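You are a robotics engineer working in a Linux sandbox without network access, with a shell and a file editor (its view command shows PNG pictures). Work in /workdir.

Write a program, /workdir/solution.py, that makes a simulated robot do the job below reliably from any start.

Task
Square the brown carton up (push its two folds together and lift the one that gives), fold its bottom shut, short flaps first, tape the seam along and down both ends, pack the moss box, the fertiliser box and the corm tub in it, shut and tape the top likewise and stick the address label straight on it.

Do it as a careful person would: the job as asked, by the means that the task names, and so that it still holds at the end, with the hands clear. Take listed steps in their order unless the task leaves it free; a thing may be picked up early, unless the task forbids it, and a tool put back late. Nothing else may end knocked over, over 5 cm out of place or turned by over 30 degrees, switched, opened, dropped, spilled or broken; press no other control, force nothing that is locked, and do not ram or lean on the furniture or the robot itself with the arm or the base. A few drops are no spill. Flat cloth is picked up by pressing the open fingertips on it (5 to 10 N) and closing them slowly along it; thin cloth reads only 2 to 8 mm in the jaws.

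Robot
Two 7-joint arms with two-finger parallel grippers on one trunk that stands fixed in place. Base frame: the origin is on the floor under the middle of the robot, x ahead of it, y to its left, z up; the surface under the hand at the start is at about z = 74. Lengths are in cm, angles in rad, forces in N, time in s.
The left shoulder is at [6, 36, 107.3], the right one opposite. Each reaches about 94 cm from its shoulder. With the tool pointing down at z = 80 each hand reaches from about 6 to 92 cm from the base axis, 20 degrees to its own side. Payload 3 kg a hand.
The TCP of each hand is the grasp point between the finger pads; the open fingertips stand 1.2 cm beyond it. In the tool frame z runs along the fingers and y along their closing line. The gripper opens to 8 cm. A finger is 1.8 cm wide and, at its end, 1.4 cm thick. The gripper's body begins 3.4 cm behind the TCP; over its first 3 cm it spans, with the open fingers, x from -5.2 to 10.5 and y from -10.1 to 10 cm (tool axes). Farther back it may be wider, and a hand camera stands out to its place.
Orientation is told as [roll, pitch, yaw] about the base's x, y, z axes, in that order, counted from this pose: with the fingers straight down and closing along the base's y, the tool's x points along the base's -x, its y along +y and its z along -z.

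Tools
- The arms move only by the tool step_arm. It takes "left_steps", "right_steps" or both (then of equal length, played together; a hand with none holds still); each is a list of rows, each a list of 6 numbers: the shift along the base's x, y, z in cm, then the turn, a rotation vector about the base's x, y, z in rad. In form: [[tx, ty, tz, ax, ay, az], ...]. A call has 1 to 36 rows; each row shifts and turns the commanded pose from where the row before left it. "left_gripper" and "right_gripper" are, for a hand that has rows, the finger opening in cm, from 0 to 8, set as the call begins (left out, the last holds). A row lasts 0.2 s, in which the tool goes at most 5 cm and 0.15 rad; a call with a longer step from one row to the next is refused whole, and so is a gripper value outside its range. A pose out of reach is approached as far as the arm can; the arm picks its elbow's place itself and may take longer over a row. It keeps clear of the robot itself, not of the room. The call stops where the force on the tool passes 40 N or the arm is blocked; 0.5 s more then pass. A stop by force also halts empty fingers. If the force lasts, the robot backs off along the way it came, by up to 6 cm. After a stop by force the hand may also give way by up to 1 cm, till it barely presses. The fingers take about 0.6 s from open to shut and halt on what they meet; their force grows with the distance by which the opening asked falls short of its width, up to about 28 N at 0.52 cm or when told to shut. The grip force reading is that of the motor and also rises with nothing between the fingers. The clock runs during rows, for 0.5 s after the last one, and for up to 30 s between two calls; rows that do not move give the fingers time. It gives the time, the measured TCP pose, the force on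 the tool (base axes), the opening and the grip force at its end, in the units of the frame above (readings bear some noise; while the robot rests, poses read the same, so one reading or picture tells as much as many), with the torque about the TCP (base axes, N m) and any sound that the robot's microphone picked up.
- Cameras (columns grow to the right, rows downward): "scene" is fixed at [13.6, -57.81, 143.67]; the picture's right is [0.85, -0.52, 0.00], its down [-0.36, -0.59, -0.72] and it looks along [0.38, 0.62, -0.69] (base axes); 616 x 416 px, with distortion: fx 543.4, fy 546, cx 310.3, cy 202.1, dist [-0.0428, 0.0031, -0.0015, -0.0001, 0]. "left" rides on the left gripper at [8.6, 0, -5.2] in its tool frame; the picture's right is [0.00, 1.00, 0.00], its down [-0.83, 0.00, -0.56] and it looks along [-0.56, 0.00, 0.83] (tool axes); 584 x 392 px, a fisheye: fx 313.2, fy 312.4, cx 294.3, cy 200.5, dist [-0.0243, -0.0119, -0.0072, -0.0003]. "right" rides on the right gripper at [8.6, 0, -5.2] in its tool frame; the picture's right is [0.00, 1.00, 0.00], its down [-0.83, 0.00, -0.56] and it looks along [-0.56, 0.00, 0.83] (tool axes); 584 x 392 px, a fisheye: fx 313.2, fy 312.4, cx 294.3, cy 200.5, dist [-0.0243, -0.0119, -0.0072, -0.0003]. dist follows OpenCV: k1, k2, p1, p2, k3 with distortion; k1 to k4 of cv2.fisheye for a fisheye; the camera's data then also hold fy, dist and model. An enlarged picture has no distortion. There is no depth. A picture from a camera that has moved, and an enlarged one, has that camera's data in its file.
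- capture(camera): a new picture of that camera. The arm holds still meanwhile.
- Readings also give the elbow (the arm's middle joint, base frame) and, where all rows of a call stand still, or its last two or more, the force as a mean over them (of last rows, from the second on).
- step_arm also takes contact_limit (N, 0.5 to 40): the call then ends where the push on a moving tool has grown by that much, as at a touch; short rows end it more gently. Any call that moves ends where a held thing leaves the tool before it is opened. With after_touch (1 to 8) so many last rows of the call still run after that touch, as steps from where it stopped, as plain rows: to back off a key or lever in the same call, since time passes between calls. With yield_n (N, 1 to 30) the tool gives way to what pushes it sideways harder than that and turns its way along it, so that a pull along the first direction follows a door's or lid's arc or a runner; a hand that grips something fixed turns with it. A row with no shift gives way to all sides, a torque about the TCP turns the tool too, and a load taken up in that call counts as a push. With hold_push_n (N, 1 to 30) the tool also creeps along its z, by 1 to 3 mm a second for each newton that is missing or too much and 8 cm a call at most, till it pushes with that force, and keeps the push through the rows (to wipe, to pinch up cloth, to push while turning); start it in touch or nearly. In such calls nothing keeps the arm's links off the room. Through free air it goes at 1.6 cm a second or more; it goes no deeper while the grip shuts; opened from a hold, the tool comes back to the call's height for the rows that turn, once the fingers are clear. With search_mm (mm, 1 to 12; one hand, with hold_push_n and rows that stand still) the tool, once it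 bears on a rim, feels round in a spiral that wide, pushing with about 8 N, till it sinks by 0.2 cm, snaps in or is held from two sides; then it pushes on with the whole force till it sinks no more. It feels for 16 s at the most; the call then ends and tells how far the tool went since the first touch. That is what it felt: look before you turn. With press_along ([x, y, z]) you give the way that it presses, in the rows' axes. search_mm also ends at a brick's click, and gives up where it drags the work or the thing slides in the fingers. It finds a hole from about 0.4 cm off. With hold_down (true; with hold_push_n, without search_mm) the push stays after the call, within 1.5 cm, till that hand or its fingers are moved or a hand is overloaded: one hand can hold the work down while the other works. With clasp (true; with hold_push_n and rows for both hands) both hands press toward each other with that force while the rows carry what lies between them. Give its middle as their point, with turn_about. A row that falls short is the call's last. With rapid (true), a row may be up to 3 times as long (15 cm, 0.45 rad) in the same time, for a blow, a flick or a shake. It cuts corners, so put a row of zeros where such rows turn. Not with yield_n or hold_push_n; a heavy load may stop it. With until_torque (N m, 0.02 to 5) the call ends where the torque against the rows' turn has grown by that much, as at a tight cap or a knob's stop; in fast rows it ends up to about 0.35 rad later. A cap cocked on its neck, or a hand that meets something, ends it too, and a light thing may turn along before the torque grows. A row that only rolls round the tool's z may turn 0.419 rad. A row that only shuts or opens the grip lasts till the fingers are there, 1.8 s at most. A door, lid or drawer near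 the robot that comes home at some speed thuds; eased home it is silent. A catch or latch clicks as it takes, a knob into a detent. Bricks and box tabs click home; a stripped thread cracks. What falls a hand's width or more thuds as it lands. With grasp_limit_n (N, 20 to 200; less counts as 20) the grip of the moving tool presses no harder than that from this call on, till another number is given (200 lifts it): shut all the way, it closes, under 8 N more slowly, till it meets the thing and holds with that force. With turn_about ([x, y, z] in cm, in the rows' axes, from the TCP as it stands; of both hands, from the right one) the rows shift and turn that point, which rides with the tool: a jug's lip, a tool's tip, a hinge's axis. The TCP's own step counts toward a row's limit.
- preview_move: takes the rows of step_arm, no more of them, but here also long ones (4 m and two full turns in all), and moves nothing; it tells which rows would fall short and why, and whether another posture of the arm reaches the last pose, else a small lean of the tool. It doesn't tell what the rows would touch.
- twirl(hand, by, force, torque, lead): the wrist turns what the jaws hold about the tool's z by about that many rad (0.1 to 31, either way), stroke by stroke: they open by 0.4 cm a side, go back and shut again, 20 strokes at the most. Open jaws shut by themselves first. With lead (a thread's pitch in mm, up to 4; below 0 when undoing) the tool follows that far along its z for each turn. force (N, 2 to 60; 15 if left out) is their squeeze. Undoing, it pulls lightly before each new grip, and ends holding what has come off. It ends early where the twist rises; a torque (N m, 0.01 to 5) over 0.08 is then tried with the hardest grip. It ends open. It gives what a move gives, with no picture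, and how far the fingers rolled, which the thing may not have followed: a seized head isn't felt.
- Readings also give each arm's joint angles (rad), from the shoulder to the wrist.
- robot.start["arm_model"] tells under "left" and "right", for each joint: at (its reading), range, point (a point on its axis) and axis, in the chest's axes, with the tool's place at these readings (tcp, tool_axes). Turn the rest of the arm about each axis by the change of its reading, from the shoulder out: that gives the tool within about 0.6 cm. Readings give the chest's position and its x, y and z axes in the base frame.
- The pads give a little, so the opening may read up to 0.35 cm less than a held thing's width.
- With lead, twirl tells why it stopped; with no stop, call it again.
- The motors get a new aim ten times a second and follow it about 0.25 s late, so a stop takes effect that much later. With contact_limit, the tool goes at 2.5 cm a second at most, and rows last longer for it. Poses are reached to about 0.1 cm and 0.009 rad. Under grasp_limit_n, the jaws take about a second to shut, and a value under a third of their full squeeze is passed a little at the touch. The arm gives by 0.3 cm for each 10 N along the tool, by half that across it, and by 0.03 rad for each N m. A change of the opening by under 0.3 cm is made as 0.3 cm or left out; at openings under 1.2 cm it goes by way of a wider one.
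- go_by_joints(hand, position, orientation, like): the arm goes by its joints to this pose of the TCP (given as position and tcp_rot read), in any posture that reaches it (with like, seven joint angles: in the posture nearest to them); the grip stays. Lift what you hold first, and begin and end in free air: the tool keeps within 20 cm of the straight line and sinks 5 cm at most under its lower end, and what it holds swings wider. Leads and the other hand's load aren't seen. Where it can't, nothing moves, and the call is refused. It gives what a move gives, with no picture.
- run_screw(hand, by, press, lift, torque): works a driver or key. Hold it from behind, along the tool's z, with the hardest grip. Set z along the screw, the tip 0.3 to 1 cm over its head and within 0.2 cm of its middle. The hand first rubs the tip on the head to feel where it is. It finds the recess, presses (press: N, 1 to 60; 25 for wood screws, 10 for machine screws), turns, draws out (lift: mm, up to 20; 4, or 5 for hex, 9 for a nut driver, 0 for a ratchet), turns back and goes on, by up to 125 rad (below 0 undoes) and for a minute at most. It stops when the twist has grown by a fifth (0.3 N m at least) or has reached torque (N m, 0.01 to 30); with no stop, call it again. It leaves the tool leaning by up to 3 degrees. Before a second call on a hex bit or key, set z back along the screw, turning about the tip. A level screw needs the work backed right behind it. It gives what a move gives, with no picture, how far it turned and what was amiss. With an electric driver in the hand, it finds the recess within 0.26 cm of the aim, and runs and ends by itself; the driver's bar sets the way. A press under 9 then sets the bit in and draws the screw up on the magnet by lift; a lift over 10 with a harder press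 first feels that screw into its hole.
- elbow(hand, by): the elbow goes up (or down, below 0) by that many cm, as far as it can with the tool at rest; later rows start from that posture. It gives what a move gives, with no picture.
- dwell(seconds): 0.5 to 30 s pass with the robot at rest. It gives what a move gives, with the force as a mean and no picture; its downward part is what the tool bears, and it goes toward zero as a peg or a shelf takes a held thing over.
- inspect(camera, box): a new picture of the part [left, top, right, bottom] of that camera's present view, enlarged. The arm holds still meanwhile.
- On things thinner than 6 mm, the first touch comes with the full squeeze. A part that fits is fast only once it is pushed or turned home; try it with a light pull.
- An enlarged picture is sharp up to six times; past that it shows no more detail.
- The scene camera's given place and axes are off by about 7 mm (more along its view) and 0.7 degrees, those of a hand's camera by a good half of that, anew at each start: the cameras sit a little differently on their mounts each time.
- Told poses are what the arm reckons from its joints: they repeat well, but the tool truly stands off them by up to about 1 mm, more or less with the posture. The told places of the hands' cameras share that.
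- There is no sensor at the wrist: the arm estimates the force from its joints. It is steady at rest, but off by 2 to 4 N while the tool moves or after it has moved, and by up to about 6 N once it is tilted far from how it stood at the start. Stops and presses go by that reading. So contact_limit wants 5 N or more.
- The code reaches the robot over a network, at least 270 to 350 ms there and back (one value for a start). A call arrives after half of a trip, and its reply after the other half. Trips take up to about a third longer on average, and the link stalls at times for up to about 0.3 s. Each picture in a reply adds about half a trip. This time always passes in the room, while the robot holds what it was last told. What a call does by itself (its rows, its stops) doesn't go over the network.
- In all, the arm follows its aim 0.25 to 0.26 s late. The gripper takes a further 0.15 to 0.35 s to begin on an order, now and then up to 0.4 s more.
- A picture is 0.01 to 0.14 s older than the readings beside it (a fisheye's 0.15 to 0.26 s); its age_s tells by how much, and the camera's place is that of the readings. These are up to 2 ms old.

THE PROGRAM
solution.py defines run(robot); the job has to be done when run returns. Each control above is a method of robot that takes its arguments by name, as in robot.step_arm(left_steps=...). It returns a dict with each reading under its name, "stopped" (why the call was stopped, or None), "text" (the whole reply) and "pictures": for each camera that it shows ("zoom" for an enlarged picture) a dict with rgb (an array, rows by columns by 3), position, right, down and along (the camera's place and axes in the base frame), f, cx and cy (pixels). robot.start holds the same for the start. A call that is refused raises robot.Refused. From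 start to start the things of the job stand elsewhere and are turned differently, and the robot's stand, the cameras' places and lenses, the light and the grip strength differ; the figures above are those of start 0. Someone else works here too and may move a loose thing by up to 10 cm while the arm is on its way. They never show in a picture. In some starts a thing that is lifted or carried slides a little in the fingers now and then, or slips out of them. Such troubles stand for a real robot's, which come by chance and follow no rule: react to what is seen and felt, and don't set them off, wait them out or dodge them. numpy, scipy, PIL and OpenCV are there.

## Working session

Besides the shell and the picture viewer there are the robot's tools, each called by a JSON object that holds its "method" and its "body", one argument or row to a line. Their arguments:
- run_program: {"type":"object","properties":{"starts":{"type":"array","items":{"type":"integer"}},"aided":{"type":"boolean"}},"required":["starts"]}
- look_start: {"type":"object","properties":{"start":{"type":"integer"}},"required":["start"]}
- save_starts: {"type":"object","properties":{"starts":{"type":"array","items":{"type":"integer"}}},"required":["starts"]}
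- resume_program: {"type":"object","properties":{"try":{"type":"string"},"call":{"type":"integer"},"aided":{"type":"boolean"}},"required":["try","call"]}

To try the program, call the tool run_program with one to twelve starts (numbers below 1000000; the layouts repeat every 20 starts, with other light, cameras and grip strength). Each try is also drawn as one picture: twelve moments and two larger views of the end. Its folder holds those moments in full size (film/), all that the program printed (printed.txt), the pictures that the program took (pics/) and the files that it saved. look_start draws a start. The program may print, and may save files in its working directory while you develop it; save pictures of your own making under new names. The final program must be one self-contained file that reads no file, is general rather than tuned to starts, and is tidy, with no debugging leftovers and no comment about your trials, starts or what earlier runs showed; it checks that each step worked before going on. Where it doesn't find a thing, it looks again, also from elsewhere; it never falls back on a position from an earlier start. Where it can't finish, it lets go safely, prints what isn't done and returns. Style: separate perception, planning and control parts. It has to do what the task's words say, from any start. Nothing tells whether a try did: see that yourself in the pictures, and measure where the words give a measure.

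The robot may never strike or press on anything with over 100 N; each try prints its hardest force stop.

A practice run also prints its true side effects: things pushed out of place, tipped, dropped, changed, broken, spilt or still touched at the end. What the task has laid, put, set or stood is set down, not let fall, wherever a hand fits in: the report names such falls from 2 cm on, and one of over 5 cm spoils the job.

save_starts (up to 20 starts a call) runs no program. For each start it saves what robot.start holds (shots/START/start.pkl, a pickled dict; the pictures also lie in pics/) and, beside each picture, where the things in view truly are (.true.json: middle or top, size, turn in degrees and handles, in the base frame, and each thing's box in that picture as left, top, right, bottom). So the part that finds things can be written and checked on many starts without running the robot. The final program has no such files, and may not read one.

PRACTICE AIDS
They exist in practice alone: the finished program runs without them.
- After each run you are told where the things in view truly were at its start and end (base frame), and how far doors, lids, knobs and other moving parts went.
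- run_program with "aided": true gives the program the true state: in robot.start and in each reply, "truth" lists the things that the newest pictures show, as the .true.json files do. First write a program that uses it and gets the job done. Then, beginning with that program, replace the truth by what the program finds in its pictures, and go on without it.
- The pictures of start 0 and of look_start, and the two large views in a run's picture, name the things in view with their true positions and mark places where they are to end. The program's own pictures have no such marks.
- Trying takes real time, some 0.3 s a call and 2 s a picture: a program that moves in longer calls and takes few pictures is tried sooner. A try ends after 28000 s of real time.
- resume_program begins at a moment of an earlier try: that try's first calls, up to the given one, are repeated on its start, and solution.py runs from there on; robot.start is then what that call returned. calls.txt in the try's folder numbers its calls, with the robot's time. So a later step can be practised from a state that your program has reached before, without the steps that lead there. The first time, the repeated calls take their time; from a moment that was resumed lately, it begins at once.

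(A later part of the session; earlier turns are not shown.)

```bash
cd /workdir && cat src/34_layout* 
```

```text
# ======================================================================================
# Planning: where on the bench to work
# ======================================================================================

@dataclass
class Stroke:
    """Poses that one hand goes through, for trying a place out."""
    hand: str
    posture: str
    poses: list
    load: np.ndarray = field(default_factory=lambda: np.zeros((0, 4)))

    def balls(self):
        tool = np.vstack([PALM_BALLS, finger_balls(5.0), self.load])
        return np.vstack([placed(tool, pose) for pose in self.poses])


def paired(left, right, pairs):
    return [Stroke(hand, posture, [pair[k] for pair in pairs]) for k, (hand, posture) in enumerate(zip(HANDS, (left, right)))]


def squaring_strokes(flat):
    """Groups of strokes; those of one group go on at the same time."""
    pairs, lying = opening_pairs(flat, 33.0), squared(flat)
    return [paired("flat left", "flat right", [fold_pair(flat, 1, 0.25)] + pairs[4::2]),
            [Stroke("right", "flat right", [wall_arc(flat, 33.0, 135)])],
            [Stroke("left", "stand up", [backed(stand_pose(lying, lying, 0), back) for back in (5, 0)])]]


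def closing_strokes(carton):
    tape = [tape_poses(carton, part) for part in (TAPE_START + TAPE_ALONG[:1], TAPE_ALONG[1:] + TAPE_OVER[2::2] + TAPE_DOWN[-1:])]
    return [[Stroke("left", "hold shut", [seam_holder(carton, 0)]), Stroke("right", "tape", tape[0], GUN_BALLS)],
            [Stroke("left", "hold shut", holder_change(carton)), Stroke("right", "tape", tape[0][-1:], GUN_BALLS)],
            [Stroke("left", "hold shut", [end_holder(carton, 0)]), Stroke("right", "tape", tape[1], GUN_BALLS)],
            paired("end left", "end right", [short_flap_pair(carton, *at) for at in ((-25, 3, 60), (120, 3, 46))]),
            [Stroke("left", "near side", [near_flap_pose(carton, angle) for angle in (-60, 0, 94)]),
             Stroke("right", "far side", [short_flap_holder(carton, 0)] + [far_flap_pose(carton, a) for a in (-57, 97)])]]


def bottom_strokes(carton):
    pairs = [clasp_pair(carton, carton, part, width) for part, width in ((0, 12), (0, 10), (0.25, 10))]
    return closing_strokes(carton) + [paired("clasp left", "clasp right", pairs)]


def turning_strokes(lying):
    pairs = [clasp_pair(lying, lying, part, width, 0.3) for part, width in ((0.5, 10), (0.75, 10), (1, 10), (1, 12))]
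    upright = replace(lying, stance="upright")
    return [paired("clasp left", "clasp right", pairs),
            [Stroke("left", "stand up", [backed(stand_pose(lying, upright, 0), 5), stand_pose(lying, upright, 0.25, 2)])]]


def filling_strokes(carton):
    spot = label_spot(carton)
    return [[Stroke("left", "stand up", [stand_pose(carton, carton, part) for part in (0.5, 0.75, 1)])],
            paired("spread left", "far side", [spread_pair(carton, angle) for angle in (22, -40, -100)]),
            [Stroke("left", "pack, camera left", [pack_pose(carton, 4, z) for z in (100, 80)])],
            [Stroke("left", "pack, camera right", [pack_pose(carton, -4, z) for z in (100, 80)])],
            [Stroke("left", "lay label", [label_lay(spot)])],
            [Stroke("right", "press label", [label_press(spot, 2.9, 0)])]]


def reach_merit(planner, groups):
    """The least comfort of the arms over the groups of strokes."""
    least, loads = 9.0, dict(planner.load)
    for group in groups:
        outlines = []
        for stroke in group:
            planner.load[stroke.hand] = stroke.load
            track, merit = planner.follow(stroke.hand, stroke.poses, vec(*POSTURE[stroke.posture]))
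            least = min(least, merit)
            if track:
                outlines.append([planner.balls(stroke.hand, q) for q in track])
        if len(outlines) == 2:
            left, right = outlines
            pairs = zip(left, right) if len(left) == len(right) else product(left, right)
            least = min(least, *[gap_between(*pair) - 1 for pair in pairs])
        if least < -20:
            break
    planner.load = loads
    return least


def at_places(balls, places):
    """Balls given in a thing's own axes, for each place (x, y, yaw)."""
    c, s = np.cos(np.radians(places[:, 2:])), np.sin(np.radians(places[:, 2:]))
    x, y, z, radius = balls.T
    return np.stack(np.broadcast_arrays(places[:, :1] + c * x - s * y, places[:, 1:2] + s * x + c * y, z, radius), -1)


def gaps_at(balls, places, boxes):
    """For each place: the gap from the balls to the boxes, which are less sure sideways than in height."""
    boxes = [box.widened() for box in boxes]
    top = max(box.corners()[:, 2].max() for box in boxes)
    balls = balls[balls[:, 2] - balls[:, 3] < top + 4]
    if len(balls) == 0:
        return np.full(len(places), 99.0)
    return np.concatenate([gap_to_boxes(at_places(balls, part), boxes)
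                           for part in np.array_split(places, len(places) // 100 + 1)])


def slab_balls(length, width, z):
    """Points that cover a level rectangle."""
    xs, ys = [np.linspace(-size / 2, size / 2, int(size / 2.5) + 2) for size in (length, width)]
    points = level_grid(xs, ys, z).reshape(-1, 3)
    return np.c_[points, np.zeros(len(points))]


class Stage:
    """A part of the job that is done in one place: its strokes and the room that the carton takes."""

    def __init__(self, thing, strokes, body, footprint, packed=False):
        self.thing, self.strokes, self.footprint = thing, strokes, footprint
        own = [stroke for group in strokes(thing(0, 0, 0)) for stroke in group]
        self.bare = np.vstack([body] + [stroke.balls() for stroke in own if len(stroke.load) == 0])
        self.all = np.vstack([self.bare] + [stroke.balls() for stroke in own if len(stroke.load)])
        self.beside_goods = body if packed else self.all

    def room(self, world, places):
        """For each place: the gap to what cannot be put aside, less any overhang of the table's edge."""
        support = world.bench.inside(at_places(self.footprint, places)).min(axis=1)
        gaps = [gaps_at(self.all, places, [box]) for box in world.fixed_boxes()]
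        return np.minimum.reduce(gaps + [gaps_at(self.bare, places, world.gun.boxes()), support])

    def crowding(self, goods, places):
        """For each place: how many of the goods are in the way."""
        return sum(gaps_at(self.beside_goods, places, article.boxes()) < GOODS_GAP for article in goods)

    def occupied(self, thing):
        return at_places(self.beside_goods, thing.values()[None, :3])[0]


GOODS_GAP, CROWDING = 0.5, 1.0
SQUARING = Stage(FlatCarton, squaring_strokes, slab_balls(FlatCarton.LENGTH, FlatCarton.WIDTH, TABLE + 0.6),
                 slab_balls(FlatCarton.LENGTH, 9, TABLE))
BOTTOM = Stage(lambda x, y, yaw: Carton(x, y, yaw, "on flaps"), bottom_strokes,
               slab_balls(21, 15, TABLE + 1), slab_balls(21, 15, TABLE))
TURNING = Stage(lambda x, y, yaw: Carton(x, y, yaw, "lying", (OPEN, SHUT)), turning_strokes,
                slab_balls(21, 22, TABLE + 1), slab_balls(21, 12, TABLE))
TOP = Stage(lambda x, y, yaw: Carton(x, y, yaw, "upright"),
            lambda carton: closing_strokes(carton) + filling_strokes(carton),
            np.vstack([slab_balls(21, 15, TABLE + 1), slab_balls(21, 27, TABLE + 8)]), slab_balls(21, 15, TABLE), True)


def place_grid(world, yaws):
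    """Places between the gun and the feeder, and how much each strays from the handiest one."""
    xs, ys = np.arange(36.0, 68, 1.5), np.arange(world.gun.y + 18, world.feeder.y - 15, 1.5)
    places = np.stack(np.meshgrid(xs, ys, yaws), -1).reshape(-1, 3)
    return places, (((places - [51, -18, -91]) / [9, 14, 12]) ** 2).sum(axis=1)


def best_place(places, scores, correction, trials=500):
    """The place with the best score after a correction (never above zero) that is costly to work out."""
    best, top = None, -np.inf
    for k in np.argsort(-scores)[:trials]:
        if scores[k] > top + 0.1:
            score = scores[k] + correction(places[k])
            if score > top:
                best, top = places[k], score
    return best


def ease(gap):
    """Worth of a gap: each cm counts for much while it is tight and for nothing once it is ample."""
    return np.interp(gap, [-20, 0.3, 1.1, 3.0], [-90, -2.0, -0.35, 0.0])


def choose_work_place(planner, world, stage, goods):
    places, stray = place_grid(world, np.arange(-106.0, -70, 5))
    scores = ease(stage.room(world, places)) - CROWDING * stage.crowding(goods, places) - stray

    def correction(place):
        return ease(reach_merit(planner, stage.strokes(stage.thing(*place))))
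    return stage.thing(*best_place(places, scores, correction))


DRAG_BALLS = np.vstack([slab_balls(FlatCarton.LENGTH, FlatCarton.WIDTH, TABLE + 0.6)] + [
    Stroke(hand, "", [pose]).balls() for hand, pose in zip(HANDS, drag_pair(FlatCarton(0, 0, 0), 0))])


def drag_track(world, goal):
    """Places through which the flat carton is best slid to the goal, and the worth of that way."""
    start, fixed = world.carton.values(), world.fixed_boxes() + world.gun.boxes()
    if np.allclose(start, goal):
        return start[None], 0.0
    vias = [np.r_[start[:2] + reach * heading(way)[:2], start[2] + part * (goal[2] - start[2])]
            for reach in (4, 8) for way in range(0, 360, 45) for part in (0, 0.5)]
    options = []
    for via in [(start + goal) / 2] + vias:
        track = np.vstack([np.linspace(start, via, 7), np.linspace(via, goal, 7)[1:]])
        gaps = gaps_at(DRAG_BALLS, track, fixed)
        support = world.bench.inside(at_places(SQUARING.footprint, track)).min(axis=1)
        squeeze = min(0.0, (gaps[1:] - np.minimum(gaps[0] + 0.3 * np.arange(1, 13), 1.5)).min())
        overhang = min(0.0, support.min() - min(support[0], 0.0))
        in_way = sum(gaps_at(DRAG_BALLS, track, a.boxes()).min() < GOODS_GAP for a in world.goods.values())
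        length = np.linalg.norm(np.diff(track[:, :2], axis=0), axis=1).sum()
        options.append((2 * squeeze + overhang - 0.5 * CROWDING * in_way - 0.02 * length - 0.4, len(options), track))
    worth, _, track = max(options)
    return track, worth


def choose_squaring_track(planner, world):
    """The way of the flat carton to where it is squared; a single place if it can stay."""
    places, stray = place_grid(world, np.arange(-106.0, -60, 5))
    here = world.carton.values()
    places, stray = np.vstack([here, places]), np.r_[(((here - [51, -18, -91]) / [9, 14, 12]) ** 2).sum(), stray]
    scores = ease(SQUARING.room(world, places)) - CROWDING * SQUARING.crowding(world.goods.values(), places) - 0.4 * stray
    scores[0] += 0.4

    def correction(place):
        return ease(reach_merit(planner, squaring_strokes(FlatCarton(*place)))) + min(0.0, drag_track(world, place)[1] + 0.4)
    return drag_track(world, best_place(places, scores, correction))[0]


GRIP_DEPTH = 1.3


@dataclass
class Grip:
    """How an article is held: the tool's pose, the width between the jaws and how far the hand leans back."""
    pose: tuple
    width: float
    pitch: float

    @property
    def opening(self):
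        return min(8.0, self.width + 2.4)

    def resembles(self, other):
        shift, turn = self.pose[0] - other.pose[0], turn_between(self.pose[1], other.pose[1])
        return np.linalg.norm(shift) < 2 and np.linalg.norm(turn) < math.radians(14)

    def load(self, article):
        """The held article as balls in the tool's axes."""
        length, height = max(article.size[:2]), article.size[2]
        radius = math.hypot(min(article.size[:2]), height) / 2
        reach = max(0.0, length / 2 - radius + 0.5) * (Y if self.width == length else X)
        middle = (TIP - GRIP_DEPTH + height / 2) * Z
        return np.array(row_of_balls(middle - reach, middle + reach, radius, 3))


def grip_options(article, pitches):
    """(drawback, grip) for the ways in which the left hand can take the article from above."""
    if article.round:
        ways = [(yaw, article.size[1], 0.0) for yaw in range(0, 360, 30)]
    else:
        ways = [(article.yaw + turn, article.size[1], 0.0) for turn in (0, 180)]
        ways += [(article.yaw + turn, article.size[0], 1.3) for turn in (90, 270) if article.size[0] < 7.2]
    for (yaw, width, drawback), roll, pitch in product(ways, (0, -6, 6, -12, 12), pitches):
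        tool = rotation(heading(yaw), roll) @ rotation(heading(yaw - 90), pitch) @ axes_zx(-Z, heading(yaw))
        pose = article.at(0, 0, article.top - GRIP_DEPTH) - TIP * tool[:, 2], tool
        yield drawback + abs(roll) / 10 + pitch / 15 + abs(wrap(yaw - 165)) / 300, Grip(pose, width, pitch)


def rank_grips(article, boxes, pitches=(0,)):
    """(worth, grip) for each grip among the boxes, the best first."""
    boxes, ranked = [box.widened() for box in boxes], []
    for drawback, grip in grip_options(article, pitches):
        balls = np.vstack([PALM_BALLS, finger_balls(grip.opening)])
        ranked.append((ease(2 * float(gap_to_boxes(placed(balls, grip.pose), boxes)) + 0.5) - drawback, grip))
    return sorted(ranked, key=lambda option: -option[0])


def free_spot(planner, world, article, occupied):
    """The article moved to a near spot that is clear of the occupied balls and leaves room to grip it."""
    boxes, shoulder = world.boxes(without=article), planner.arms["left"].points[0]
    xs, ys = np.arange(26.0, 76), np.arange(world.feeder.y - 32, world.feeder.y + 14)
    places = np.stack(np.meshgrid(xs, ys, [0] if article.round else np.arange(0, 180, 30)), -1).reshape(-1, 3)
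    foot = slab_balls(*article.size[:2], TABLE + 1)
    places = places[(world.bench.inside(at_places(foot, places)).min(axis=1) > 1.0) & (gaps_at(foot, places, boxes) > 0.5)
                    & (np.linalg.norm(places[:, :2] - shoulder[:2], axis=1) < 73)]
    low = occupied[occupied[:, 2] - occupied[:, 3] < article.top + 2]
    gaps = np.array([gap_to_boxes(low, [article.moved(place).boxes()[0].widened()]) for place in places])
    if len(places) == 0 or gaps.max() < GOODS_GAP:
        return article
    scores = ease(2 * gaps) - np.linalg.norm(places[:, :2] - article.values()[:2], axis=1) / 40
    return article.moved(best_place(places, scores, lambda place: rank_grips(article.moved(place), boxes)[0][0]))
```

```bash
cd /workdir && cat src/30_arms* 
```

```text
# ======================================================================================
# Planning: the arms
# ======================================================================================

PALM_BALLS = np.array(
    row_of_balls((0, -8.2, -5.6), (0, 8.2, -5.6), 2.1, 9)
    + row_of_balls((0, -7.1, -8), (0, 7.1, -8), 3.1, 7)
    + row_of_balls((0, 0, -21.7), (0, 0, -13.7), 4.8, 3)
    + [[9.3, 0, -6.3, 2.3], [5.5, 0, -7.5, 1.2], [-3.5, 0, -7.4, 2.6]])
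NO_LOAD = np.zeros((0, 4))
STRAIGHT_ELBOW = 0.55  # rad


def finger_balls(opening):
    return np.array([ball for side in (-1, 1) for ball in (
        [0, side * (opening / 2 + 0.7), 0.2, 1.1], [0, side * (opening / 2 + 2.0), -2.2, 1.5])])


def placed(balls, pose):
    return np.c_[pose[0] + balls[:, :3] @ pose[1].T, balls[:, 3]]


class Arm:
    """Kinematics and outline (as balls) of one arm, from the joint axes that the robot reports."""

    def __init__(self, model, chest, chest_axes):
        frame = np.array(chest_axes, float).T
        self.zero = np.array(model["at"])
        self.low, self.high = np.array(model["range"]).T
        self.points = np.array(model["point"]) @ frame.T + chest
        self.axes = np.array([unit(frame @ axis) for axis in model["axis"]])
        self.tcp = frame @ np.array(model["tcp"]) + chest
        self.tool = squared_up(frame @ np.array(model["tool_axes"]).T)
        self.cross = np.array([[[0, -z, y], [z, 0, -x], [-y, x, 0]] for x, y, z in self.axes])
        self.cross2 = self.cross @ self.cross
        shoulder, elbow, wrist, pitch = self.points[0], self.points[3], self.points[4], self.axes[5]
        fore = self.axes[4] * np.sign(self.axes[4] @ (wrist - elbow))
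        links = [
            (0, row_of_balls(shoulder - 7 * self.axes[1], shoulder + 7 * self.axes[1], 7.5, 2)),
            (1, row_of_balls(shoulder, self.points[2], 6, 5)[1:]),
            (2, row_of_balls(elbow - 5 * self.axes[3], elbow + 5 * self.axes[3], 6, 3)),
            (3, row_of_balls(wrist - 38.4 * fore, wrist - 22.4 * fore, 5.8, 4)),
            (4, row_of_balls(wrist - 20 * fore + 4 * pitch, wrist + 8.5 * pitch, 3.8, 6)),
            (4, row_of_balls(wrist, wrist + 6 * pitch, 5.3, 2)),
            (5, row_of_balls(wrist, self.tcp - 20.7 * self.tool[:, 2], 5.2, 3))]
        self.link_of_ball = np.array([link for link, balls in links for _ in balls])
        self.link_balls = np.array([ball for _, balls in links for ball in balls])
        self.pedestal = np.array(row_of_balls(shoulder - 28 * Z, shoulder, 8, 5))

    def _links(self, q):
        change = np.asarray(q) - self.zero
        turns = np.eye(3) + np.sin(change)[:, None, None] * self.cross
        turns += (1 - np.cos(change))[:, None, None] * self.cross2
        rotations, shifts = np.zeros((7, 3, 3)), np.zeros((7, 3))
        r, t = np.eye(3), np.zeros(3)
        for i in range(7):
            pivot = r @ self.points[i] + t
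            r = r @ turns[i]
            t = pivot - r @ self.points[i]
            rotations[i], shifts[i] = r, t
        return rotations, shifts

    def pose(self, q):
        r, t = self._links(q)
        return r[6] @ self.tcp + t[6], r[6] @ self.tool

    def balls(self, q, tool_balls):
        r, t = self._links(q)
        link = self.link_of_ball
        centres = np.einsum("nij,nj->ni", r[link], self.link_balls[:, :3]) + t[link]
        tool = placed(tool_balls, (r[6] @ self.tcp + t[6], r[6] @ self.tool))
        return np.vstack([np.c_[centres, self.link_balls[:, 3]], tool])

    def room(self, q):
        """How far the nearest joint is from its limit, in rad."""
        return float(np.minimum(q - self.low, self.high - q).min())

    def solve(self, pose, q, steps=40):
        """Joint angles near q for the pose, kept off the joint limits; None if there are none."""
        q = np.array(q, float)
        middle, half = (self.low + self.high) / 2, (self.high - self.low) / 2
        for step in range(steps + 1):
            r, t = self._links(q)
            tcp = r[6] @ self.tcp + t[6]
            error = np.r_[(pose[0] - tcp) / 30, turn_between(r[6] @ self.tool, pose[1])]
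            if step == steps or (step > 3 and np.linalg.norm(error) < 1e-3):
                break
            axes = np.einsum("nij,nj->ni", r, self.axes)
            levers = tcp - np.einsum("nij,nj->ni", r, self.points) - t
            jacobian = np.vstack([np.cross(axes, levers).T / 30, axes.T])
            used = (q - middle) / half
            weighted = jacobian / (1 + 20 * used ** 8)
            inverse = weighted.T @ np.linalg.inv(weighted @ jacobian.T + 1e-4 * np.eye(6))
            drift = -0.08 * used ** 5 * (step < steps - 6)
            change = inverse @ (error - jacobian @ drift) + drift
            q += change * min(1.0, 0.4 / (np.abs(change).max() + 1e-9))
            q = np.clip(q, self.low + 0.05, self.high - 0.05)
        return q if np.linalg.norm(error) < 0.005 else None


class Planner:
    """Finds postures and collision-free joint paths among boxes and the other arm."""

    def __init__(self, start):
        self.arms = {hand: Arm(start["arm_model"][hand], vec(*start["chest position"]), start["chest axes"])
                     for hand in HANDS}
        self.pedestals = np.vstack([arm.pedestal for arm in self.arms.values()])
        self.boxes = []
        self.load = {hand: NO_LOAD for hand in HANDS}
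        self.opening = {hand: 8.0 for hand in HANDS}
        self.random = np.random.default_rng(0)

    def tool_balls(self, hand):
        return np.vstack([PALM_BALLS, finger_balls(self.opening[hand]), self.load[hand]])

    def balls(self, hand, q):
        return self.arms[hand].balls(q, self.tool_balls(hand))

    def body_gap(self, balls, partner):
        """Spare distance of an arm from itself, the pedestals and the other arm."""
        gaps = [gap_between(balls[24:], balls[:9]) - 1, gap_between(balls[24:40], balls[9:17]),
                gap_between(balls[43:], balls[9:19]), gap_between(balls[12:], self.pedestals) - 2]
        if partner is not None:
            gaps.append(gap_between(balls, partner) - 2)
        return min(gaps)

    def gap(self, hand, q, partner):
        """Room round the arm; its own body is better known than the things, so less counts for more there."""
        balls = self.balls(hand, q)
        over_table = (balls[:, 2] - balls[:, 3]).min() - TABLE
        return min(self.body_gap(balls, partner) + 1.7, over_table, float(gap_to_boxes(balls[9:], self.boxes)))

    def follow(self, hand, poses, seed, partner=None):
        """Joint angles at each of the poses, and how comfortably the arm goes through them."""
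        arm, track, merit = self.arms[hand], [], 9.0
        for pose in poses:
            q = arm.solve(pose, track[-1] if track else seed)
            if q is None or (track and np.abs(q - track[-1]).max() > 1.3):
                return None, -99.0
            balls = self.balls(hand, q)
            around = float(gap_to_boxes(balls[9:24], self.boxes))
            over_table = (balls[:24, 2] - balls[:24, 3]).min() - TABLE
            unstretched = 8 * (q[3] - STRAIGHT_ELBOW)
            merit = min(merit, 12 * arm.room(q) - 1, unstretched, self.body_gap(balls, None), around - 1, over_table - 1)
            if partner is not None:
                merit = min(merit, max(gap_between(balls, partner) - 2, 0.0 if track else -99.0))
            track.append(q)
        return track, merit

    def postures(self, hand, poses, seeds, partner):
        """Postures for starting on the poses, the best first; the given seeds are preferred."""
        arm, found = self.arms[hand], []
        for rank in range(len(seeds) + 24):
            if rank < len(seeds):
                seed, bonus = seeds[rank], 1.0
            else:
                seed, bonus = seeds[0] + self.random.normal(0, 0.15 + 0.04 * rank, 7), 0.0
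            track, merit = self.follow(hand, poses, np.clip(seed, arm.low + 0.1, arm.high - 0.1), partner)
            if merit > -2:
                found.append((min(merit, 2.0) + bonus - 0.5 * np.linalg.norm(track[0] - seeds[0]), rank, track[0]))
                if merit > 2:
                    break
        return [q for _, _, q in sorted(found, key=lambda item: item[:2], reverse=True)]

    def route(self, hand, start, goal, partner, margin):
        """Corners of a joint path that keeps the margin wherever its two ends allow it."""
        arm = self.arms[hand]
        start_gap, goal_gap = self.gap(hand, start, partner), self.gap(hand, goal, partner)

        def free(a, b):
            count = int(np.abs(b - a).max() / 0.06) + 2
            for k in self.random.permutation(count):
                q = a + (b - a) * k / (count - 1)
                needed = min(margin, start_gap - 0.3 + 4 * np.abs(q - start).max(),
                             goal_gap - 0.3 + 4 * np.abs(q - goal).max())
                if self.gap(hand, q, partner) < needed:
                    return False
            return True

        if free(start, goal):
            return [start, goal]
        vias = [start + (goal - start) * self.random.uniform(0, 1)
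                + self.random.normal(0, self.random.uniform(0.1, 0.8), 7) for _ in range(400)]
        vias = [np.clip(q, arm.low + 0.2, arm.high - 0.2) for q in vias]
        raised = [arm.solve(shifted(arm.pose(q), up * Z), q) for q in (start, goal) for up in (6, 12, 20)]
        vias += [q for q in raised if q is not None]
        vias.sort(key=lambda q: np.linalg.norm(q - start) + np.linalg.norm(q - goal))
        heads, tails = [], []
        for q in vias:
            if self.gap(hand, q, partner) < margin:
                continue
            from_start, to_goal = free(start, q), free(q, goal)
            if from_start and to_goal:
                return [start, q, goal]
            if from_start:
                heads.append(q)
                for tail in tails[:5]:
                    if free(q, tail):
                        return [start, q, tail, goal]
            if to_goal:
                tails.append(q)
                for head in heads[:5]:
                    if free(head, q):
                        return [start, head, q, goal]
        return None

    def way(self, hand, start, poses, seeds, partner):
        """Joint angles to go through to the first pose, in a posture that suits the poses after it too."""
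        for goal in self.postures(hand, poses, seeds, partner)[:3]:
            clear = min(self.gap(hand, goal, partner), self.body_gap(self.balls(hand, goal), partner)) > -0.5
            for margin in (4.0, 2.0) if clear else ():
                corners = self.route(hand, start, goal, partner, margin)
                if corners:
                    return [q for a, b in zip(corners, corners[1:]) for q in self.legs(hand, a, b, partner)]
        raise NoWay("no way found for the %s arm" % hand)

    def legs(self, hand, start, goal, partner):
        """Splits a straight joint move into legs that leave the robot no cause or room for a detour of its own."""
        postures = np.linspace(start, goal, 9)
        track = np.array([self.arms[hand].pose(q)[0] for q in postures])
        swing = np.linalg.norm(track - np.linspace(track[0], track[-1], 9), axis=1).max()
        ample = min(self.body_gap(self.balls(hand, q), partner) for q in postures[1:-1]) > 4
        if swing < 12 and track[:, 2].min() > min(track[0, 2], track[-1, 2]) - 3 and (ample or np.abs(goal - start).max() < 0.4):
            return [goal]
        return self.legs(hand, start, postures[4], partner) + self.legs(hand, postures[4], goal, partner)


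def view_pose(eye, target, down):
    """Tool pose that puts the hand's camera at the eye, looking at the target."""
    tool = squared_up(axes_zy(target - eye, down) @ LENS_AXES.T)
    return eye - tool @ LENS, tool


def viewpoint(target, azimuth, elevation, distance):
    """Tool pose from which the camera looks along the azimuth and down at the target."""
    eye = target + distance * (sin(elevation) * Z - cos(elevation) * heading(azimuth))
    return view_pose(eye, target, heading(azimuth) + 0.3 * Z)


def survey_viewpoints(hand):
    """Five views of this hand's half of the bench; the last is the farthest out of the other hand's way."""
    views = [((50, 7, 116), (48, 10, 74), -30), ((42, 14, 112), (66, 4, 76), 25), ((60, 18, 114), (52, 10, 74), 70),
             ((58, 30, 112), (62, 4, 74), -70), ((36, 28, 118), (42, 24, 74), 0)]
    sign = 1 if hand == "left" else -1
    return [view_pose(vec(*eye) * [1, sign, 1] - 10 * Y, vec(*target) * [1, sign, 1] - 10 * Y, heading(sign * yaw))
            for eye, target, yaw in views]
```

```bash
cd /workdir && cat src/22_things* | sed -n 1,235p
```

```text
# ======================================================================================
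# Perception: the things
# ======================================================================================

class Window:
    """An undistorted close-up of one view round a point, in which outlines are tried against a colour.

    Its reach and the size of its cells are measured at the anchor, so that windows with one anchor can be compared.
    """

    def __init__(self, view, colour, centre, anchor, reach, cell):
        self.place, self.cell = view.place, cell
        self.axes = axes_zy(centre - view.place, view.axes[:, 1])
        self.focal = np.linalg.norm(anchor - view.place) / cell
        self.half = int(reach / cell)
        offsets = np.arange(-self.half, self.half + 1) / self.focal
        points = self.place + level_grid(offsets, offsets, 1.0).transpose(1, 0, 2) @ self.axes.T
        self.evidence = view.sample(view.evidence(colour), points)
        self.free = view.sample(view.free, points)

    def draw(self, solids):
        mask = np.zeros(self.evidence.shape, np.uint8)
        for corners in solids:
            rays = (corners - self.place) @ self.axes
            pixels = rays[:, :2] / np.maximum(rays[:, 2:], 1.0) * self.focal + self.half
            cv2.fillConvexPoly(mask, cv2.convexHull((pixels * 16).astype(np.int32)), 1, shift=4)
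        return mask

    def score(self, solids):
        mask = self.draw(solids)
        return cv2.mean(self.evidence, mask)[0] * cv2.countNonZero(mask) * self.cell ** 2

    def tally(self, solids):
        """Seen and rightly coloured area inside the outline, and the same for a band round it."""
        mask = self.draw(solids)
        band = cv2.dilate(mask, np.ones((3, 3), np.uint8), iterations=int(1.0 / self.cell)) > mask
        return vec(*[(layer * region).sum() for region in (mask, band) for layer in (self.free, self.evidence > 0)],
                   mask.sum())


def climb(score, start, steps, rounds):
    """Pattern search for the highest score; the steps are halved so many times."""
    def explore(point, value, size):
        for change in np.diag(size)[size > 0]:
            for trial in (point + change, point - change):
                result = score(trial)
                if result > value:
                    point, value = trial, result
                    break
        return point, value

    best, top = np.array(start, float), score(np.array(start, float))
    for size in [np.array(steps, float) / 2 ** k for k in range(rounds)]:
        point, value = explore(best, top, size)
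        while value > top + 1e-3:
            best, top, leap = point, value, 2 * point - best
            point, value = explore(leap, score(leap), size)
            if value <= top + 1e-3:
                point, value = explore(best, top, size)
    return best, top


def fit_outline(views, colour, guesses, reach, cover=0.7, whole=0.4):
    """The thing, adjusted from the best guess so that its outline matches the colour; None if none does."""
    def windows(thing, cell):
        centre, anchor = [np.vstack(one.solids()).mean(axis=0) for one in (thing, guesses[0])]
        return [Window(view, colour, centre, anchor, reach, cell) for view in views]

    def refine(guess, start, frames, scale, rounds):
        def score(values):
            solids = guess.moved(values).solids()
            return sum(frame.score(solids) for frame in frames) - guess.oddness(values)
        return (*climb(score, start, scale * guess.steps(), rounds), guess)

    if not views:
        return None
    rough = [refine(guess, guess.values(), windows(guess, reach / 60), 1.0, 2) for guess in guesses]
    values, _, guess = max(rough, key=lambda result: result[1])
    frames = windows(guess.moved(values), reach / 220)
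    thing = guess.moved(refine(guess, values, frames, 0.5, 5)[0])
    seen, right, band, spilt, area = sum(frame.tally(thing.solids()) for frame in frames)
    return thing if seen > whole * area and right > cover * seen and spilt < 0.3 * band else None


def colour_spots(views, colour, z, size, near=None, within=40.0, count=2, bench=None):
    """Middles (x, y) of the strongest patches of a colour at that height; with a bench, only those over it."""
    near = vec(55.0, -10.0) if near is None else near[:2]
    offsets = np.arange(-within - size, within + size, 0.5)
    xs, ys = near[0] + offsets, near[1] + offsets
    grid = level_grid(xs, ys, z)
    strength = cv2.GaussianBlur(colour_map(views, colour, grid), (0, 0), size / 1.5)
    if bench:
        strength[bench.inside(grid) < 0.5] = -9
    strength[np.maximum.outer(np.abs(offsets), np.abs(offsets)) > within] = -9
    spots = []
    for _ in range(count):
        i, j = np.unravel_index(strength.argmax(), strength.shape)
        if strength[i, j] > -0.5:
            spots.append((xs[i], ys[j]))
        strength[np.hypot.outer(xs - xs[i], ys - ys[j]) < 1.5 * size] = -9
    return spots


def disc(centre, radius, axes=np.eye(3)):
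    angles = np.arange(24) * math.pi / 12
    return centre + radius * np.c_[np.cos(angles), np.sin(angles)] @ axes[:, :2].T


@dataclass
class Thing:
    """Something that rests on the table at (x, y) with its first axis heading along yaw."""
    x: float
    y: float
    yaw: float

    @property
    def along(self):
        return heading(self.yaw)

    @property
    def side(self):
        return heading(self.yaw + 90)

    def at(self, along, side, z):
        return vec(self.x, self.y, z) + along * self.along + side * self.side

    def values(self):
        return vec(self.x, self.y, self.yaw)

    def steps(self):
        return vec(1.0, 1.0, 6.0)

    def moved(self, values):
        return replace(self, x=values[0], y=values[1], yaw=values[2])

    def oddness(self, values):
        """How much a fit to these values is marked down, in square cm of outline."""
        return 0.0

    def near(self, thing, distance, angle):
        return math.hypot(self.x - thing.x, self.y - thing.y) < distance and abs(wrap(self.yaw - thing.yaw)) < angle

    def solids(self):
        """Convex sets of points whose outline has the thing's colour."""
        return [box.corners() for box in self.boxes()]

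    def boxes(self):
        raise NotImplementedError


class FlatCarton(Thing):
    """The collapsed carton; its first axis runs from the left fold to the right one."""
    LENGTH, WIDTH = 33.2, 22.1

    def boxes(self):
        return [upright_box(self.x, self.y, self.yaw, self.LENGTH, self.WIDTH, 0.9)]


OPEN, CREASED, SHUT = (0, 0, 0, 0), (90, 90, 48, 48), (90, 90, 90, 90)


@dataclass
class Carton(Thing):
    """The opened carton, its first axis along the long walls.

    It lies on a long wall, stands on its flaps or stands on its shut end. For each end (the upper
    or near one first) it has the angles of the left, right, near and far flap: 0 is open, 90 shut.
    """
    stance: str = "lying"
    flaps: tuple = (OPEN, OPEN)
    skew: float = 0.0
    LONG, SHORT, HIGH, FLAP = 10.35, 6.85, 4.55, 6.5
    MIDDLE = {"lying": 80.85, "on flaps": 85.1, "upright": 78.7}

    @property
    def middle(self):
        return self.at(0, 0, self.MIDDLE[self.stance])

    def with_flaps(self, *angles):
        """The same with the first end's flaps at these angles."""
        return replace(self, flaps=(angles, self.flaps[1]))

    def values(self):
        return vec(self.x, self.y, self.yaw, self.skew, *self.flaps[0])

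    def steps(self):
        return vec(1.0, 1.0, 5.0, 4.0 * (self.stance != "upright"), *[12.0 * (a < 85) for a in self.flaps[0]])

    def moved(self, values):
        return replace(super().moved(values), skew=values[3]).with_flaps(*values[4:])

    def oddness(self, values):
        return 0.015 * float(((values[4:] - self.flaps[0]) ** 2).sum())

    def _panels(self):
        """The body's corners, then each open flap's, as (along, across, towards the first end)."""
        panels = [CORNERS * [self.LONG, self.SHORT, self.HIGH]]
        for end, angles in zip((1, -1), self.flaps):
            for (axis, sign), angle in zip(((0, -1), (0, 1), (1, -1), (1, 1)), angles):
                if angle < 85:
                    out, width = (self.LONG, self.SHORT - 0.5) if axis == 0 else (self.SHORT, self.LONG - 0.3)
                    hinge = self.HIGH - 0.35 * (axis == 0)
                    panel = np.array([[sign * (out - r * sin(angle)), w, end * (hinge + r * cos(angle))]
                                      for r in (0, self.FLAP) for w in (-width, width)])
                    panels.append(panel[:, [axis, 1 - axis, 2]])
        return panels

    def solids(self):
        second, third = (Z, -self.side) if self.stance == "lying" else (self.side, Z)
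        axes = np.array([self.along, cos(self.skew) * second + sin(self.skew) * self.along, third])
        return [self.middle + panel @ axes for panel in self._panels()]

    def boxes(self):
        frame, boxes = yawed(self.yaw), []
        for corners in self.solids():
            local = corners @ frame
            low, high = local.min(axis=0), local.max(axis=0)
            boxes.append(Box(frame @ (low + high) / 2, frame, (high - low) / 2))
        return boxes


class Gun(Thing):
    """The tape gun lying on its side, its first axis from the handle to the nose."""
    HUB = (3.72, 0.92)

    def solids(self):
        handle = upright_box(*self.at(-8.7, -1.72, 0)[:2], self.yaw, 12.4, 2.1, 2.9, floor=75.45)
        return [handle.corners(), disc(self.at(*self.HUB, 79.4), 3.65)]

    def boxes(self):
        parts = [(-8.7, -1.7, 12.8, 2.2, 4.5), (*self.HUB, 10.8, 4.6, 5.6), (*self.HUB, 4.6, 10.8, 5.6),
                 (*self.HUB, 8.4, 8.4, 5.8), (11.5, -4.0, 8.2, 4.4, 5.5)]
        return [upright_box(*self.at(u, v, 0)[:2], self.yaw, *size) for u, v, *size in parts]
```

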